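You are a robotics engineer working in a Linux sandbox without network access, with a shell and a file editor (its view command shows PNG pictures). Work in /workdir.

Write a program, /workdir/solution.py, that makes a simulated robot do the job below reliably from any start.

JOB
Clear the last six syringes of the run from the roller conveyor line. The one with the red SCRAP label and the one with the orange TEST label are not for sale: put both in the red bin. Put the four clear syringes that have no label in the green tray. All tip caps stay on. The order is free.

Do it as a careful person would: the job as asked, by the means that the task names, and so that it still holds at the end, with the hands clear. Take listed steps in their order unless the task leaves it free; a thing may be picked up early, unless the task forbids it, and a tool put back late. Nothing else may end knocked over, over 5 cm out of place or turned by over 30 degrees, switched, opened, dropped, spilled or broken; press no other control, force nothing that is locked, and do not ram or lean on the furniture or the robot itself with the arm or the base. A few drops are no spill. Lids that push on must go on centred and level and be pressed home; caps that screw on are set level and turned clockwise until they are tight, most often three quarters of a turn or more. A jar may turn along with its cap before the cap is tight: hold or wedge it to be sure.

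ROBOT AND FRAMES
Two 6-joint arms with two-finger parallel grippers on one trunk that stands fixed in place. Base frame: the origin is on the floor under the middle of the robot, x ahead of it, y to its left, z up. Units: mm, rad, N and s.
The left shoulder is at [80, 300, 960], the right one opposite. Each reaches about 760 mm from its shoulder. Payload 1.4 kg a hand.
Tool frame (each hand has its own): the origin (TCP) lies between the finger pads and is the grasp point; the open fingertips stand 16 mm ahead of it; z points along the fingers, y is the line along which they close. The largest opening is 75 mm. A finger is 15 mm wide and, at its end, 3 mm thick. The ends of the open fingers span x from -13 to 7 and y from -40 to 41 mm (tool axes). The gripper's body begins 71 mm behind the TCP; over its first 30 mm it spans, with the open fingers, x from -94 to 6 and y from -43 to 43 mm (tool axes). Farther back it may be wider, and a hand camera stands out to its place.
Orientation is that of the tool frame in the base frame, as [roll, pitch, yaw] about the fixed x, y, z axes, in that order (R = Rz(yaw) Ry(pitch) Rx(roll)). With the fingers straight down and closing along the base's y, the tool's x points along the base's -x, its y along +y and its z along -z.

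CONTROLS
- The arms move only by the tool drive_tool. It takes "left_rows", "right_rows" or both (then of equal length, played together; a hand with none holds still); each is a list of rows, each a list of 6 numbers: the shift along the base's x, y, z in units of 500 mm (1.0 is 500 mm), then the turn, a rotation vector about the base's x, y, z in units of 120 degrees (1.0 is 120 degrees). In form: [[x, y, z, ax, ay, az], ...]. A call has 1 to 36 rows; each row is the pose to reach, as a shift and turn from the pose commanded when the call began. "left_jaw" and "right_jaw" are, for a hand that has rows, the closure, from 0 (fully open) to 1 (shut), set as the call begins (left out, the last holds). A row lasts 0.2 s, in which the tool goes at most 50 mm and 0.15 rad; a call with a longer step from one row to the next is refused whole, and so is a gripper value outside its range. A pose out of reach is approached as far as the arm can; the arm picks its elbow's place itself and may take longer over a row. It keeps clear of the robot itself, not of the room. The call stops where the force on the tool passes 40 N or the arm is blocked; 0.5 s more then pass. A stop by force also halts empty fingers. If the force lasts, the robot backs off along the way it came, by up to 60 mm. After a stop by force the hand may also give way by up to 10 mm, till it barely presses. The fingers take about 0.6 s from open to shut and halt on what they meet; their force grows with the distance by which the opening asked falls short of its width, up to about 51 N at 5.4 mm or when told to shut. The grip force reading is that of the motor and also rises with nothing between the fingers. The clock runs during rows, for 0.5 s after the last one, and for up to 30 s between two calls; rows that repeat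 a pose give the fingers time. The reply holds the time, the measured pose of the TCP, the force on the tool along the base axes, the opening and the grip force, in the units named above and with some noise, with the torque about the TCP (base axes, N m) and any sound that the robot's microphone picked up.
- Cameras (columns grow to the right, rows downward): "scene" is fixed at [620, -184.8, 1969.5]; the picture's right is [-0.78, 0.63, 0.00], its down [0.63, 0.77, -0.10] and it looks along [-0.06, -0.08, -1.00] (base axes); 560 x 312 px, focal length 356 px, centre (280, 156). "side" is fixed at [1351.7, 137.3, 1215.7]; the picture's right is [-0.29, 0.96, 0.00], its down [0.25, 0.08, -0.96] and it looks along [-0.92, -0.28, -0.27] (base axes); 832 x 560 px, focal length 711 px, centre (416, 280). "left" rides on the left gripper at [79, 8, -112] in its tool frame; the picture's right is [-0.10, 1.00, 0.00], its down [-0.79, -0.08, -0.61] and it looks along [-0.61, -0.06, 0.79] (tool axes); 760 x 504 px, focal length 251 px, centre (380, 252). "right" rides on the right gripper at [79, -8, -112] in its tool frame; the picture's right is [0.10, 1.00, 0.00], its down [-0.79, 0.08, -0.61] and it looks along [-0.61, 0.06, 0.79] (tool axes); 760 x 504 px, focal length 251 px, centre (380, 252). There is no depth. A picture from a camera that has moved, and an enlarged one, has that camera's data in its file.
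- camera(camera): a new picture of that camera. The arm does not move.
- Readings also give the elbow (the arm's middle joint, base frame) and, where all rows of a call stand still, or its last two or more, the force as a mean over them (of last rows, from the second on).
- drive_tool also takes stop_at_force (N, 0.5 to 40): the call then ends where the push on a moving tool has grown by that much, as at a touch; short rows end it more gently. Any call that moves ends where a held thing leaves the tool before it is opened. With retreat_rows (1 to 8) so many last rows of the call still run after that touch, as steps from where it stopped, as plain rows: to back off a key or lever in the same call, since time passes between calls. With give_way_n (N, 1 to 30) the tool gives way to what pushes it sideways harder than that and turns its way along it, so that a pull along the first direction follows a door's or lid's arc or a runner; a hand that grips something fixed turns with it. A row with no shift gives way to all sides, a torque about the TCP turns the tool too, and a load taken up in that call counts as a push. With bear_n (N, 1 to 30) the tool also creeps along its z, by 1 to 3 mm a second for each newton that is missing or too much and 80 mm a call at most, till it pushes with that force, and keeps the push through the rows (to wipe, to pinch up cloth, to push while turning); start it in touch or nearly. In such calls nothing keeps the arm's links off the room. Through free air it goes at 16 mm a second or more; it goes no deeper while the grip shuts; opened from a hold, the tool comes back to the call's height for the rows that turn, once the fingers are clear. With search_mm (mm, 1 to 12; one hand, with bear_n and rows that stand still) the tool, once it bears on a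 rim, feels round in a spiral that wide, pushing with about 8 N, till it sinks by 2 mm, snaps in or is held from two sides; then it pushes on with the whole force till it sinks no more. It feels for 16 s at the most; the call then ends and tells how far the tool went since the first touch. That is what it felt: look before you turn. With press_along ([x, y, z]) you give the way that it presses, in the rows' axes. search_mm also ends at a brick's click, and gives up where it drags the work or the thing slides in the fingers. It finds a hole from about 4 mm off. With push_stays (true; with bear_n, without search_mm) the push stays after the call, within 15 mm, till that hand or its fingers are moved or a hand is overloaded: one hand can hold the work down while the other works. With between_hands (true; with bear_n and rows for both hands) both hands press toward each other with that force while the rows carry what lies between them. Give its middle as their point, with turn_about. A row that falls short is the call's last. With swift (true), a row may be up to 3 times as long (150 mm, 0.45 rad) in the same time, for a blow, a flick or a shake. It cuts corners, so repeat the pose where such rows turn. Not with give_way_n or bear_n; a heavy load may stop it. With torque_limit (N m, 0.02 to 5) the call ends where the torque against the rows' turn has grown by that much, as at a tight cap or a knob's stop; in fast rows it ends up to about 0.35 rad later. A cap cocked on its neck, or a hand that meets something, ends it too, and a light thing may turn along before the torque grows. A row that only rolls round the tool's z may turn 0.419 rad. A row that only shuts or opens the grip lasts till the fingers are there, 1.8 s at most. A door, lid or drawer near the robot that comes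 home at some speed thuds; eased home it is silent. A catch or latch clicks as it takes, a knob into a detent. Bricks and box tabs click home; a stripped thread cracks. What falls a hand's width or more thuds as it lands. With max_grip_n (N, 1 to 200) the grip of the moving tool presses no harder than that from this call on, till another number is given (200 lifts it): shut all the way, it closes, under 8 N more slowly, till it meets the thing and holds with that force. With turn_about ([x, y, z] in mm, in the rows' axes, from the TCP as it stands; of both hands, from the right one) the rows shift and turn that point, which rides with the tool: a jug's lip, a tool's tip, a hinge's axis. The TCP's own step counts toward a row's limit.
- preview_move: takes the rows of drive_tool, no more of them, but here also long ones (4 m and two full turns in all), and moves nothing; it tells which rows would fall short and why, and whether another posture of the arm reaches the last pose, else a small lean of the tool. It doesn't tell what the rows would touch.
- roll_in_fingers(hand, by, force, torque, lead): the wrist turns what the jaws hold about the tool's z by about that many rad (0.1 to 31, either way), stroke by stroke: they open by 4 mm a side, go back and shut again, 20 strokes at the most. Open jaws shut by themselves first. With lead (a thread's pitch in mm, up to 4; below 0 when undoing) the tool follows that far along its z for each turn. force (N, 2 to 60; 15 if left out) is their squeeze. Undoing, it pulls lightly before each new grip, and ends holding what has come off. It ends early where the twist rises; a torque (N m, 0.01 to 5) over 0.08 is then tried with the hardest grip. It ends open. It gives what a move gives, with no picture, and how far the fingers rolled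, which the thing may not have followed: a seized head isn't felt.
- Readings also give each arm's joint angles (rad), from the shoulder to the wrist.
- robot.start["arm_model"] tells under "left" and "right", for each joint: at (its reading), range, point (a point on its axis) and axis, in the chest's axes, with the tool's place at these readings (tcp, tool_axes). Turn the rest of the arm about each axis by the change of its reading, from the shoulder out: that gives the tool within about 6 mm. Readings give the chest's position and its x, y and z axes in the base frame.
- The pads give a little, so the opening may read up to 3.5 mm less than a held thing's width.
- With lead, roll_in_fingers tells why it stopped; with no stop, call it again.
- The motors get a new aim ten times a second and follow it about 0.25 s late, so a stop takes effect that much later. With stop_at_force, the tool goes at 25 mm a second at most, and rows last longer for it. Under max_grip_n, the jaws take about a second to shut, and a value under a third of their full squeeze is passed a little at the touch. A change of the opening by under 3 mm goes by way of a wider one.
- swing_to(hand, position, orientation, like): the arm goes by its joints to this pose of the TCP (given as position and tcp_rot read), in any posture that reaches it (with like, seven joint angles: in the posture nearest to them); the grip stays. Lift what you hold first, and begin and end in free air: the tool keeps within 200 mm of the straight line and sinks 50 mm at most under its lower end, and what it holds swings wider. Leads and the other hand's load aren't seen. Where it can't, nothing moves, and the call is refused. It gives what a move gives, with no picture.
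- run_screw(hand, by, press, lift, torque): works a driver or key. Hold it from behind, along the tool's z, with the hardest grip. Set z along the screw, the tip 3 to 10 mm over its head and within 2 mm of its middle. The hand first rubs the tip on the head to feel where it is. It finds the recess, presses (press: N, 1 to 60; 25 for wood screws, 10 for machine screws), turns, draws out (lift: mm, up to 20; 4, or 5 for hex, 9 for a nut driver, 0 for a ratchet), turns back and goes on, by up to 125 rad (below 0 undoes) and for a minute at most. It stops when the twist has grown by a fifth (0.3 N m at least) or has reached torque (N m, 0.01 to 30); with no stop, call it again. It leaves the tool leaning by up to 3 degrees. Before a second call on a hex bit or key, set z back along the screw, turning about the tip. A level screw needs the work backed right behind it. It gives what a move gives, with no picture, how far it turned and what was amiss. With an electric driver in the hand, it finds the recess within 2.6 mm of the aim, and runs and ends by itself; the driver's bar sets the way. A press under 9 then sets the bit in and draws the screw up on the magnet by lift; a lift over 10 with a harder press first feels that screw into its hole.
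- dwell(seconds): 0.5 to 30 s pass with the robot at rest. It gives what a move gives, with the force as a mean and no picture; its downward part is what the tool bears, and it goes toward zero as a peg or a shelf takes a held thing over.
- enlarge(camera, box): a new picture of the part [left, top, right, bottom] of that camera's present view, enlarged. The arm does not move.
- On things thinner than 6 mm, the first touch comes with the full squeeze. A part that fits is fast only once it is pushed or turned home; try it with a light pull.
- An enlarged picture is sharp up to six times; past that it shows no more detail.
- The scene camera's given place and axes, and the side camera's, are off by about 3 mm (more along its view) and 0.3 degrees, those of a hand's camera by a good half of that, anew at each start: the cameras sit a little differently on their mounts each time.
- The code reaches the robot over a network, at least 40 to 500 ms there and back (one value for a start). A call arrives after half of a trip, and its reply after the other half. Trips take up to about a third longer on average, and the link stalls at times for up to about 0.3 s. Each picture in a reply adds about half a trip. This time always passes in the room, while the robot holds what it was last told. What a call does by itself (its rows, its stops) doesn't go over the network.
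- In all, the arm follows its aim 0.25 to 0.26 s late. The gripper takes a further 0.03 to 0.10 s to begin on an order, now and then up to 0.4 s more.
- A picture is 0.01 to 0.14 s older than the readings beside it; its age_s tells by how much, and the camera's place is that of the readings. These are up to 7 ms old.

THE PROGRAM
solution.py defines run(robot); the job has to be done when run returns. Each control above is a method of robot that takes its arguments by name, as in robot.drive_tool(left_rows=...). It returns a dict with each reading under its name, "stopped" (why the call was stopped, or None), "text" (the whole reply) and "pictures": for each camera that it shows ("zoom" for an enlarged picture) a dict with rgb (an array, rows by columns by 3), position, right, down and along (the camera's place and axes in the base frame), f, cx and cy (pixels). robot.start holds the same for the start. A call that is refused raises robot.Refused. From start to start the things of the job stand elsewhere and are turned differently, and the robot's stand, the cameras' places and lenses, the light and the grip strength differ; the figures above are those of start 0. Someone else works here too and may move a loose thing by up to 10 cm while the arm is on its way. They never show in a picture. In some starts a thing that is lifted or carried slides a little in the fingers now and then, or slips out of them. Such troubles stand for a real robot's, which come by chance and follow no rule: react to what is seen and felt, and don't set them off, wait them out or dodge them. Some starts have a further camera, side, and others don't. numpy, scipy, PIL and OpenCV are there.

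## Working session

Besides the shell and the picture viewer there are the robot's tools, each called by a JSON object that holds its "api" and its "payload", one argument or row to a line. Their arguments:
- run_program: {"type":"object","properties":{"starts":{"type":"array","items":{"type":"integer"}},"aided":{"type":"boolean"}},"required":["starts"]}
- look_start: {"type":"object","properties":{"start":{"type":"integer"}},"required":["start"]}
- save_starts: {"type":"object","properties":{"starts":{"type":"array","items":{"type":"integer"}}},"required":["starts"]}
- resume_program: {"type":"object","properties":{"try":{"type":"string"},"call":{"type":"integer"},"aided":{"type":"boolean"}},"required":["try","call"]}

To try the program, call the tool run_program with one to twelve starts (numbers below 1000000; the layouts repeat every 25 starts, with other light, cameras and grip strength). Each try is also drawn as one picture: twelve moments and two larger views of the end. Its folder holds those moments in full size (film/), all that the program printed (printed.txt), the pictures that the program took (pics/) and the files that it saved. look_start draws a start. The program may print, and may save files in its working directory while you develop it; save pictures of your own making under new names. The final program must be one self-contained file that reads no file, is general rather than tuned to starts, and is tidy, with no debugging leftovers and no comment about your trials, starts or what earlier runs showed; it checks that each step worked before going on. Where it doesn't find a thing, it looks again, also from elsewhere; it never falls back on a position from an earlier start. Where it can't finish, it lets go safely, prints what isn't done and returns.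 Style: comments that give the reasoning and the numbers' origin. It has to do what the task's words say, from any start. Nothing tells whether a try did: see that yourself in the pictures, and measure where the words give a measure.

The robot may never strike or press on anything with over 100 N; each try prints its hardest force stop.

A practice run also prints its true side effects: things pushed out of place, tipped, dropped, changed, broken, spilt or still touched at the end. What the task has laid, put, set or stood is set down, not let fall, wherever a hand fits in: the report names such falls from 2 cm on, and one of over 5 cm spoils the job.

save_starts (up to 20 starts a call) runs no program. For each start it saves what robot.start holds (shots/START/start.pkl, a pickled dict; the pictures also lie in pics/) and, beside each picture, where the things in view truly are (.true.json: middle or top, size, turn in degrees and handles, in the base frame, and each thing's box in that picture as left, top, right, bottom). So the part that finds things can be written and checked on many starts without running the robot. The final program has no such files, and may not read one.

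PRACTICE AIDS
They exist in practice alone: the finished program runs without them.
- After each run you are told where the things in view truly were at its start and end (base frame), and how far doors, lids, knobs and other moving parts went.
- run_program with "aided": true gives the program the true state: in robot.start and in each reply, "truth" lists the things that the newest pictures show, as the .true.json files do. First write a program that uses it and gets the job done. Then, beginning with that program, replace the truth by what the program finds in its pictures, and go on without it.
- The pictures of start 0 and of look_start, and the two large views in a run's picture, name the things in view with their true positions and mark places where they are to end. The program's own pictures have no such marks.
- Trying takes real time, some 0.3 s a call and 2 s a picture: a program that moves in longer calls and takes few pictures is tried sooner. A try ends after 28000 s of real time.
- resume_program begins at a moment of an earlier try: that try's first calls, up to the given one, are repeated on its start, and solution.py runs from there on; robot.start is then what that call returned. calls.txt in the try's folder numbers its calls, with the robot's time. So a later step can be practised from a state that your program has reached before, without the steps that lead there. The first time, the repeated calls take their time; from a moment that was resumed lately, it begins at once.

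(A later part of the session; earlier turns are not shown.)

```bash
cd /workdir && sed -n 1310,1790p solution.py
```

```text
    hold = best[np.argmin(cost.min(1)[best] + [min(release_cost, 500) for release_cost, _ in choices])]
    return np.linalg.inv(aim) @ tools[hold, cost[hold].argmin()]


# ---------------------------------------------------------------- the job

# Places from the arm's foot at which the folded arm hides nothing of the work from above.
PARKS = ([150, 190], [220, 20])


class Job:
    def __init__(self, robot):
        self.robot, self.arm, self.cell = robot, Arm(robot), Cell()
        self.held = None        # the syringe in the fingers; its pose is where it was picked up
        self.hold = None        # the tool's pose in the frame of that syringe
        self.pinch = IN_VALLEY  # how it is held
        self.errors = {}        # the hand's error as last measured at the conveyor and at each box
        self.before = None      # the first view of the whole cell from above
        self.misses = []        # the places at which a syringe was reached for in vain, and how
        self.troubles = 0       # how many steps in a row have gone wrong

    # ---- looking at the whole cell

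    def folded(self, offset, z, pitch):
        place = np.append(self.arm.reach.foot[:2] + offset, z)
        return pose(tool_turn(self.arm.reach.bearing(place), pitch, 0), place)

    def scene_view(self):
        x, y = grid(*(np.arange(low, high, 40) for low, high in AREA.T))
        points = np.c_[x, y, np.full(len(x), LINE_TOP)]
        points = points[np.linalg.norm(points - self.arm.reach.foot, axis=1) < FARTHEST + HALF_LENGTH]
        if self.cell.complete:
            points = points[self.cell.within_bounds(points)]
        view = sharpened(self.robot, self.robot.camera(camera="scene")["pictures"]["scene"], points)
        view.hidden = covered(view, self.arm.reach.solids(self.arm.pose))
        return view

    def hand_view(self, offset, z):
        arm = self.arm
        arm.travel(self.folded(offset, z, -10 * DEG), [], right_jaw=0.0)
        view = arm.look()
        view.hidden = covered(view, arm.reach.solids(arm.pose)[:3] + hand_solids(arm.pose, arm.width))
        return view

    def overviews(self, known):
        """Views of the cell, each from elsewhere, and whether it was taken with the arm parked.
        If the scene camera does not show all, the hand's camera looks into the bin, whose walls
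        hide part of its floor, and then at everything else from three bearings."""
        arm = self.arm
        if self.held:
            # A syringe waits low over the rollers, in case it slips.
            self.carry_to(shifted(self.release_at(LINE), HOVER * UP), known)
            yield self.scene_view(), False
            return
        for offset in PARKS:
            arm.travel(self.folded(offset, 1020, -20 * DEG), known.blocks())
            yield self.scene_view(), True
        if self.cell.complete:
            # With the hand 70 mm short of the bin's middle, all of its floor shows past the fingers.
            way = (self.cell.boxes[BIN][:3, 3] - arm.reach.foot)[:2]
            view = self.hand_view(unit(way) * min(np.linalg.norm(way) - 70, 560), 1040)
            if self.locate_hand(view, BIN, 7, 3):
                view.hidden |= ~covered(view, [box_solid(self.cell.boxes[BIN], BIN)])
                yield view, False
        for bearing in np.array([25, -15, -55]) * DEG:
            view = self.hand_view(330 * np.array([np.cos(bearing), np.sin(bearing)]), 1080)
            if self.cell.complete:
                self.locate_hand(view, LINE, 7, 3, spread=12)
                view.hidden |= covered(view, [box_solid(self.cell.boxes[BIN], BIN)])
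            yield view, False

    def add_syringes(self, view, is_parked):
        cell = self.cell
        for syringe in find_syringes(view, cell, self.before if is_parked else None, self.arm.reach.foot):
            is_hidden = self.held and cell.over_line(syringe.pose[:3, 3])
            if len(cell.syringes) < COUNT and not is_hidden and not any(map(syringe.coincides, cell.syringes)):
                cell.syringes.append(syringe)
        if is_parked and self.before is None:
            view.hidden |= covered(view, [box_solid(T, box) for box, T in cell.boxes.items()]
                                   + [solid for s in cell.syringes for solid in syringe_solids(s.pose)])
            self.before = view

    def survey(self):
        """Find the boxes and the syringes anew, and look from elsewhere while any is missing."""
        known, foot = self.cell, self.arm.reach.foot
        cell = Cell(known.line, known.blocked)
        if self.held:
            # The hand will hide part of the conveyor, so what lay there is taken to lie there still.
            cell.syringes = [s for s in known.syringes if known.over_line(s.pose[:3, 3])]
        unsearched = []
        for view, is_parked in self.overviews(known):
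            for box in (TRAY, BIN):
                T = None if box in cell.boxes else find_box(view, box, known.boxes.get(box))
                if T is not None:
                    cell.boxes[box] = T
            if cell.line is None and TRAY in cell.boxes:
                cell.line = find_line(view, (cell.boxes[TRAY][:3, 3] + foot) / 2)
            # Syringes can be told from their ground only once it is known what that ground is.
            unsearched.append((view, is_parked))
            if not cell.complete:
                continue
            self.cell = cell
            while unsearched:
                self.add_syringes(*unsearched.pop(0))
            if len(cell.syringes) == COUNT:
                break
        if not cell.complete:
            raise Trouble("the conveyor, the tray or the bin was not found")

    # ---- looking with the hand's camera

    def load(self):
        return carry(np.linalg.inv(self.hold), LOAD) if self.held else np.zeros((0, 3))

    def visible_in(self, view, with_load=True):
        """A filter that drops the edges which the hand or its load may cover."""
        solids = hand_solids(self.arm.pose, self.arm.width)
        if with_load and self.held:
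            solids += syringe_solids(self.arm.pose @ np.linalg.inv(self.hold))
        return uncovered(view, solids)

    def landmark_edges(self, view, landmark, move, spread):
        """The edges of a box, or of the rollers by the hand and of the syringes between them."""
        cell, tool = self.cell, self.arm.pose[:3, 3]
        if landmark is BIN:
            return box_edges(view, move @ cell.boxes[BIN], BIN)
        if landmark is TRAY:
            # Its ribs may be hidden by its syringes, and any part of it by the bin.
            inside = [solid for s in cell.syringes if cell.box_round(s.pose[:3, 3]) is TRAY
                      for solid in syringe_solids(move @ s.pose)]
            edges = uncovered(view, inside)(box_edges(view, move @ cell.boxes[TRAY], TRAY))
            return edges and past_bin(edges, view.eye, move @ cell.boxes[BIN])
        middle = round(place_in(cell.line, tool)[1] / PITCH)
        near = [s for s in cell.syringes if cell.in_valley(s.pose)
                and abs(place_in(cell.line, s.pose[:3, 3])[1] / PITCH - middle) < spread + 1]
        edges = outlines(view, rollers(move @ cell.line, middle - spread, middle + spread)
                         + [(syringe_solids(move @ s.pose), LIGHT, 4.0) for s in near])
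        return edges and Cell(move @ cell.line).above_covers(edges, view.eye)

    def locate_hand(self, view, landmark, mm, degrees, spread=4):
        """Correct the hand's pose by a thing whose place is known; tells whether it was found."""
        visible = self.visible_in(view)
        # The rollers all look alike, so a wider search could only mistake one for its neighbour.
        fit = fit_edges(view, lambda move: visible(self.landmark_edges(view, landmark, move, spread)),
                        twists(mm * np.eye(3), degrees * DEG * np.eye(3)), self.arm.pose[:3, 3],
                        restarts=0 if landmark is LINE else 16)
        found = np.linalg.inv(fit.move) @ self.arm.pose
        if landmark is LINE:
            is_found = fit.support > 0.55
        else:
            # A wrong pose can match two thirds of a box's edges, and a box has no room for a 5 mm
            # error. A jump of three times the usual error means that the box itself has been moved,
            # unless a new look from above keeps showing it in the same place.
            jump = np.linalg.norm(found[:2, 3] - self.arm.pose[:2, 3])
            is_found = fit.support > 0.7 and fit.weakest > 0.15 and fit.doubt < 4.5 and jump < 20 + 3 * self.troubles
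        if is_found:
            self.arm.is_at(found)
            self.arm.place(view)
        return is_found

    def sight(self, landmark, rough=False, needed=True):
        """Find the hand by the conveyor or a box. After a long move it may be off by some 7 mm
        and 3 degrees, after a short one by a third of that."""
        view = self.arm.look()
        if self.locate_hand(view, landmark, *((7, 3) if rough else (2.5, 1))):
            self.errors[landmark] = self.arm.shift, self.arm.twist
        elif needed:
            # The fault may lie in the error measured here before, so that is not used again.
            self.errors.pop(landmark, None)
            self.expect_error_of(landmark)
            raise Trouble(f"the {landmark.name} does not look as expected")
        return view

    def expect_error_of(self, landmark):
        """Go by the hand's error as last measured there, or else at the conveyor, which stands fast."""
        self.arm.shift, self.arm.twist = self.errors.get(landmark) or self.errors.get(LINE) or (np.zeros(3), np.eye(3))

    def sight_syringe(self, view, syringe, rough=False):
        """Correct a syringe's pose; from above, it may even have been seen the wrong way round."""
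        cell, past_hand = self.cell, self.visible_in(view)
        others = [solid for s in cell.syringes if s is not syringe for solid in syringe_solids(s.pose)]
        coloured = painted(view, [[box_solid(T, box) for box, T in cell.boxes.items()], others]) == 1

        def visible(edges):
            if edges:
                # Where it juts out of a box or lies over another syringe, its ground has no colour.
                is_coloured = look_up(coloured, view.pixels(edges.points) + 3 * edges.normals)
                plain = np.isin(edges.channel, (GREEN, RED)) & ~is_coloured
                edges.channel[plain], edges.gain[plain] = ANY, 3.0
            return past_hand(edges)

        if rough:
            support, T = cell.search_syringe(view, syringe.pose, syringe.pose[:3, 3] + 1e4 * UP, [0, -12, 12], visible)
        else:
            fit = cell.fit_syringe(view, syringe.pose, 3, visible)
            support, T = fit.support, fit.move @ syringe.pose
        # Glare may bleach the ground along one whole side of it.
        if support < (0.55 if rough else 0.4) or (rough and is_bare_roller(view, cell, T)):
            raise Trouble("a syringe is not where it was")
        syringe.pose = T

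    def sight_load(self, view):
        """Measure how the syringe sits in the fingers; it can slide and swivel between the pads."""
        self.check_grip()
        tool, visible = self.arm.pose, self.visible_in(view, with_load=False)
        believed, pinched = tool @ np.linalg.inv(self.hold), carry(tool, TIP[None])[0]
        along, across, upward = believed[:3, 0], tool[:3, 1], believed[:3, 2]
        # Fingertips that stood on the rollers hold the barrel at a well-known depth.
        depth = 0.7 if self.pinch is IN_VALLEY else 2.0
        freedom = twists([2 * along, depth * upward, 0.2 * across], [1.5 * DEG * across, DEG * upward])

        def fit_from(slide, swivel, yaw):
            R = turn((swivel * across + yaw * upward) * DEG)
            T = pose(R, pinched - R @ pinched) @ shifted(believed, slide * along)
            fit = fit_edges(view, lambda move: visible(outlines(view, [(syringe_solids(move @ T), ANY, 3.5)], 3)),
                            freedom, pinched)
            return fit.support, fit.move @ T, np.hypot(slide, swivel)

        support, T, _ = fit_from(0, 0, 0)
        if support < 0.75:
            # Seen almost end on, many poses look alike; a big change needs better evidence.
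            starts = grid(np.arange(-18, 19, 9), np.arange(-18, 19, 6), [-4, 0, 4])
            found = max(map(fit_from, *starts), key=lambda found: found[0] - 0.003 * found[2])
            if found[0] > 0.84:
                support, T, _ = found
        if support < 0.6:
            raise Trouble("the syringe sits askew in the fingers")
        self.hold = np.linalg.inv(T) @ tool

    # ---- moving a syringe

    def is_gripping(self):
        """The pads give a little, so the opening reads up to 3.5 mm less than what they hold. If
        it reads more than that thickness, a rib or a wall is pinched too."""
        return -4 < self.arm.width - self.pinch.thickness < 0.4

    def check_grip(self):
        if not self.is_gripping():
            raise Trouble("the syringe is not between the fingers")

    def pick(self, syringe, pinch):
        """Take hold of a syringe and lift it. The grasp is chosen anew if the closer look shows
        that the syringe lies otherwise than it seemed from above."""
        arm, cell = self.arm, self.cell
        landmark, in_valley = cell.landmark_by(syringe), cell.in_valley(syringe.pose)

        def over(height):
            return shifted(cell.aim_at(syringe) @ grasp, height * UP)

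        for _ in range(3):
            grasp, planned = choose_grasp(arm, cell, syringe, pinch), syringe.pose
            if grasp is None:
                raise Trouble("the fingers cannot get at a syringe")
            arm.travel(over(HOVER), cell.blocks(), right_jaw=1 - pinch.opening / 75)
            self.sight_syringe(self.sight(landmark, rough=True, needed=in_valley), syringe, rough=True)
            if planned[:3, 0] @ syringe.pose[:3, 0] > 0.95 and arm.reach.slack(arm.as_read(over(10))) > 3:
                break
        else:
            raise Trouble("it is unclear how a syringe lies")
        if cell.is_done(syringe):
            raise Trouble("a syringe is in its place after all")
        # At 28 mm the fingertips are still over the syringe's flange and the tray's rim.
        if in_valley:
            arm.play([arm.as_read(over(28))])
        elif not arm.lower(over(28)):
            raise Trouble("something is in the way of the hand")
        # The fingertips pass the syringe with 3 to 8 mm to spare, so they must be within 3 mm.
        for height in (20, 16, 13):
            arm.creep(over(height))
            self.sight_syringe(self.sight(landmark, needed=in_valley), syringe)
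            if abs(place_in(over(height), arm.pose[:3, 3])[1]) < 3:
                break
        arm.creep(over(9), step=5.0)
        # Press once, unless the hand has sunk that far by itself, and again if it hangs high.
        # Hard fingertips meet hard rollers, so this goes at only 10 mm a second.
        for enough in (2 - pinch.press, 3):
            if arm.pose[2, 3] > over(enough)[2, 3]:
                arm.creep(over(-pinch.press), step=2.0)
        self.pinch = pinch
        arm.grip(0)
        self.check_grip()
        # The pads centre the syringe between them, but touch too little of it to turn it.
        local = np.linalg.inv(arm.pose) @ syringe.pose
        pinched = local[:3, 3] + local[:3, 0] * place_in(local, TIP)[0]
        self.held, self.hold = syringe, np.linalg.inv(shifted(local, [0, -pinched[1], 0]))
        cell.syringes.remove(syringe)
        arm.rise(HOVER)
        self.check_grip()
        # Shut on the cap, the fingers hide the whole syringe from the hand's camera.
        if pinch is not BY_CAP:
            self.sight_load(arm.look())

    def carry_to(self, goal, cell):
        """Carry the syringe along the conveyor and over the tray, not across the gap to the floor.
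        Between the two it stays square to the conveyor, so it cannot slip into the slot there.
        The hand stays higher than the bin near the boxes, since these may have been moved."""
        arm, foot, tray = self.arm, self.arm.reach.foot, cell.boxes[TRAY][:3, 3]
        blocks = cell.blocks() + [block(T, 0, 0, 200, 200, TABLE_Z + box.size[2]) for box, T in cell.boxes.items()]
        is_leaving = cell.over_line(arm.pose[:3, 3])
        if is_leaving != cell.over_line(goal[:3, 3]):
            on_line = arm.pose if is_leaving else goal
            place = on_line[:3, 3]
            corner = place + cell.line[:3, 1] * ((tray - place) @ cell.line[:3, 1])
            for ends in [(place, corner), (foot, tray)][::1 if is_leaving else -1]:
                # Both stops keep to where the arm is still far from full stretch.
                way = polyline(ends, 10)[:, :2]
                way = way[np.linalg.norm(way - foot[:2], axis=1) < 580]
                if len(way) > 3:
                    arm.travel(pose(on_line[:3, :3], [*way[-1], place[2]]), blocks, self.load())
        arm.travel(goal, blocks, self.load())
        self.check_grip()

    def set_down(self, release):
        """Lower the syringe, let go and draw the hand out."""
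        arm = self.arm
        top = arm.pose[2, 3] - release[2, 3]
        if not arm.lower(release):
            self.cell.blocked.append((release @ np.linalg.inv(self.hold))[:3, 3])
            raise Trouble("something is in the way of the syringe")
        self.check_grip()
        arm.let_loose(LET_GO_OPENING)
        self.held = None
        arm.rise(top + 20)

    def release_at(self, place, near=None):
        arm = self.arm
        (cost, release), = releases(arm, self.cell, place, self.hold[None], near)
        if not np.isfinite(cost):
            raise Trouble(f"the {place.name} is out of reach")
        return release

    def put(self):
        """Take the held syringe to its box, line the hand up there and set the syringe down."""
        arm, cell, box = self.arm, self.cell, self.held.box
        self.expect_error_of(box)
        release = self.release_at(box)
        self.carry_to(release, cell)
        try:
            view = self.sight(box, rough=True)
        except Trouble:
            # From higher up, more of the box is in view.
            arm.rise(HOVER)
            view = self.sight(box, rough=True)
        self.sight_load(view)
        release = self.release_at(box, release)
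        for _ in range(3):
            # Half way through the gap over the rim, the joints already bear as they will at the end.
            arm.travel(shifted(release, 20 * UP), cell.blocks(), self.load())
            arm.creep(release, arm.pose[2, 3] - release[2, 3] - TRAVEL_GAP / 2)
            # If this closer look keeps failing, the one from above has to do.
            self.sight_load(self.sight(box, needed=self.troubles < 2))
            release = self.release_at(box, release)
            if np.linalg.norm(release[:2, 3] - arm.pose[:2, 3]) < 6:
                break
        self.set_down(release)

    def needs_new_hold(self):
        """Whether the syringe had better be laid back and taken anew where the arm is free to lean:
        if it hangs by its cap, or if that shortens a long fall into its box by 15 mm (45 in cost)."""
        arm, cell, box = self.arm, self.cell, self.held.box
        if self.pinch is BY_CAP:
            return True
        valleys, valley_cost = free_valleys(cell, arm.reach.foot)
        again = Syringe(valleys[valley_cost.argmin()], self.held.labelled)
        (cost, _), = releases(arm, cell, box, self.hold[None])
        if cost < 45 or np.linalg.norm(again.pose[:3, 3] - self.held.pose[:3, 3]) < 3 * PITCH:
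            return False
        hold = choose_grasp(arm, cell, again, IN_VALLEY)
        return hold is not None and releases(arm, cell, box, hold[None])[0][0] + 45 < cost

    def lay_back(self):
        """Lay the syringe on the rollers, to take hold of it anew."""
        self.expect_error_of(LINE)
        release = self.release_at(LINE)
        self.carry_to(shifted(release, HOVER * UP), self.cell)
        self.sight(LINE, rough=True, needed=False)
        self.set_down(release)

    def let_go(self):
        """The last resort: lower the syringe onto whatever lies below, feeling for it, and open."""
        for _ in range(15):
            height = self.arm.pose[2, 3]
            self.arm.creep(shifted(self.arm.pose, -10 * UP))
            if self.arm.pose[2, 3] > height - 3:
                break
        self.held = None
        self.back_off()

    def back_off(self):
        """After a trouble: keep a syringe that is still held well, let go of anything else, and rise."""
        if not (self.held and self.is_gripping()):
            self.held = None
            self.arm.let_loose(max(self.arm.width + 8, LET_GO_OPENING))
        self.arm.rise(np.clip(TABLE_Z + BIN_SIZE[2] + HOVER - self.arm.pose[2, 3], 10, None))

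    # ---- the whole

    def next_pick(self):
        """The misplaced syringe to take next and its pinch, or None. Loose ones go first, from the
        top, unless they keep making trouble; then those by the tray, so that none is carried over
        another. What was missed twice waits; so does a fetch by the cap, which needs free valleys."""
        cell, options = self.cell, []
        for syringe in (s for s in cell.syringes if not cell.is_done(s)):
            place = syringe.pose[:3, 3]
            if cell.in_valley(syringe.pose):
                ways, rank = (IN_VALLEY, BY_CAP), cell.beyond(TRAY, place)
            else:
                ways = (NARROW,) if min(cell.walls_beside(syringe)) < ROOM else (LOOSE, BY_CAP)
                rank = (0 if self.troubles < 2 else 5000) - place[2]
            for pinch in ways:
                missed = sum(np.linalg.norm(place - old) < 15 and how is pinch for old, how in self.misses)
                if missed < 4:
                    options.append(((missed // 2, pinch is BY_CAP, rank), syringe, pinch))
        for _, syringe, pinch in sorted(options, key=lambda option: option[0]):
            self.expect_error_of(cell.landmark_by(syringe))
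            if choose_grasp(self.arm, cell, syringe, pinch) is not None:
                return syringe, pinch
        return None

    def step(self):
        """Look at the cell and move one syringe; tells whether there was any to move. After three
        troubles in a row, a syringe that is still held is laid down, to be taken anew."""
        self.survey()
        if self.held and self.troubles >= 3:
            self.lay_back()
            return True
        if not self.held:
            chosen = self.next_pick()
            if chosen is None:
                return False
            syringe, pinch = chosen
            self.misses.append((syringe.pose[:3, 3], pinch))    # until it is in the fingers
            self.pick(syringe, pinch)
            self.misses.pop()
        if self.needs_new_hold():
            self.lay_back()
        else:
            self.put()
        return True

    def attempt(self, action):
        """The action's result, or None after a trouble, from which the hand has then backed off.
        A picture with nothing to fit can make the algebra fail; that is a trouble like any other."""
        try:
            return action()
        except (Trouble, self.robot.Refused, np.linalg.LinAlgError) as trouble:
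            print(f"Backing off, since {trouble}.")
        with suppress(Trouble, self.robot.Refused):
            self.back_off()
        return None

    def work(self):
        """Step by step until nothing is left to move. The bounds on the steps only make sure that a
        hopeless job ends, with the syringe laid down and the hand clear."""
        for _ in range(6 * COUNT):
            moved = self.attempt(self.step)
            if moved is False:
                return
            self.troubles = 0 if moved else self.troubles + 1
            if self.troubles >= 10:
                break
        if self.held:
            self.attempt(self.lay_back)
        if self.held:
            self.attempt(self.let_go)
        self.attempt(self.survey)

    def report(self):
        for box, wanted in ((TRAY, PLAIN), (BIN, LABELLED)):
            there = sum(s.box is box and self.cell.is_done(s) for s in self.cell.syringes)
            print(f"{'Done' if there == wanted else 'NOT DONE'}: {there} of {wanted} syringes seen in the {box.name}.")


def run(robot):
    job = Job(robot)
    job.work()
    job.report()
```

```bash
cd /workdir && grep -n -i -E 'note\(|DEV|truth|open\(|pickle|imwrite' solution.py; cp solution.py old/final_g.py && mkdir -p old/v30_final_g && cp src/*.py old/v30_final_g/ && python - <<'E'
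import random
r=random.Random(20261223)
used={671109,805185,23636,808112,469364,515790,630591,286517,979518,54894,278645,383996}|set(range(700000,700020))
lay=list(range(25)); r.shuffle(lay)
lay2=list(range(25)); r.shuffle(lay2)
out=[]
for l in lay+lay2:
    while True:
        n=r.randrange(1000,39999)*25+l
        if n not in used: used.add(n); out.append(n); break
for i in range(0,50,12): print(out[i:i+12],[n%25 for n in out[i:i+12]])
E
```

```text
508:    """The ways in which a model may be off, as one standard deviation each: shifts in mm and
569:            # The search covers 2.5 standard deviations for all but the most mobile edges.
[508701, 442681, 195845, 126997, 60184, 994086, 520932, 167762, 886288, 963890, 220525, 962339] [1, 6, 20, 22, 9, 11, 7, 12, 13, 15, 0, 14]
[232404, 747960, 674908, 802730, 939694, 410668, 661178, 660548, 687552, 305649, 488641, 437117] [4, 10, 8, 5, 19, 18, 3, 23, 2, 24, 16, 17]
[815921, 295942, 730249, 557481, 931696, 42379, 438743, 732528, 406919, 110190, 754087, 276439] [21, 17, 24, 6, 21, 4, 18, 3, 19, 15, 12, 14]
[129682, 79511, 961097, 275526, 837400, 302166, 434123, 294088, 860983, 559530, 556752, 674785] [7, 11, 22, 1, 0, 16, 23, 13, 8, 5, 2, 10]
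[35459, 750945] [9, 20]
```

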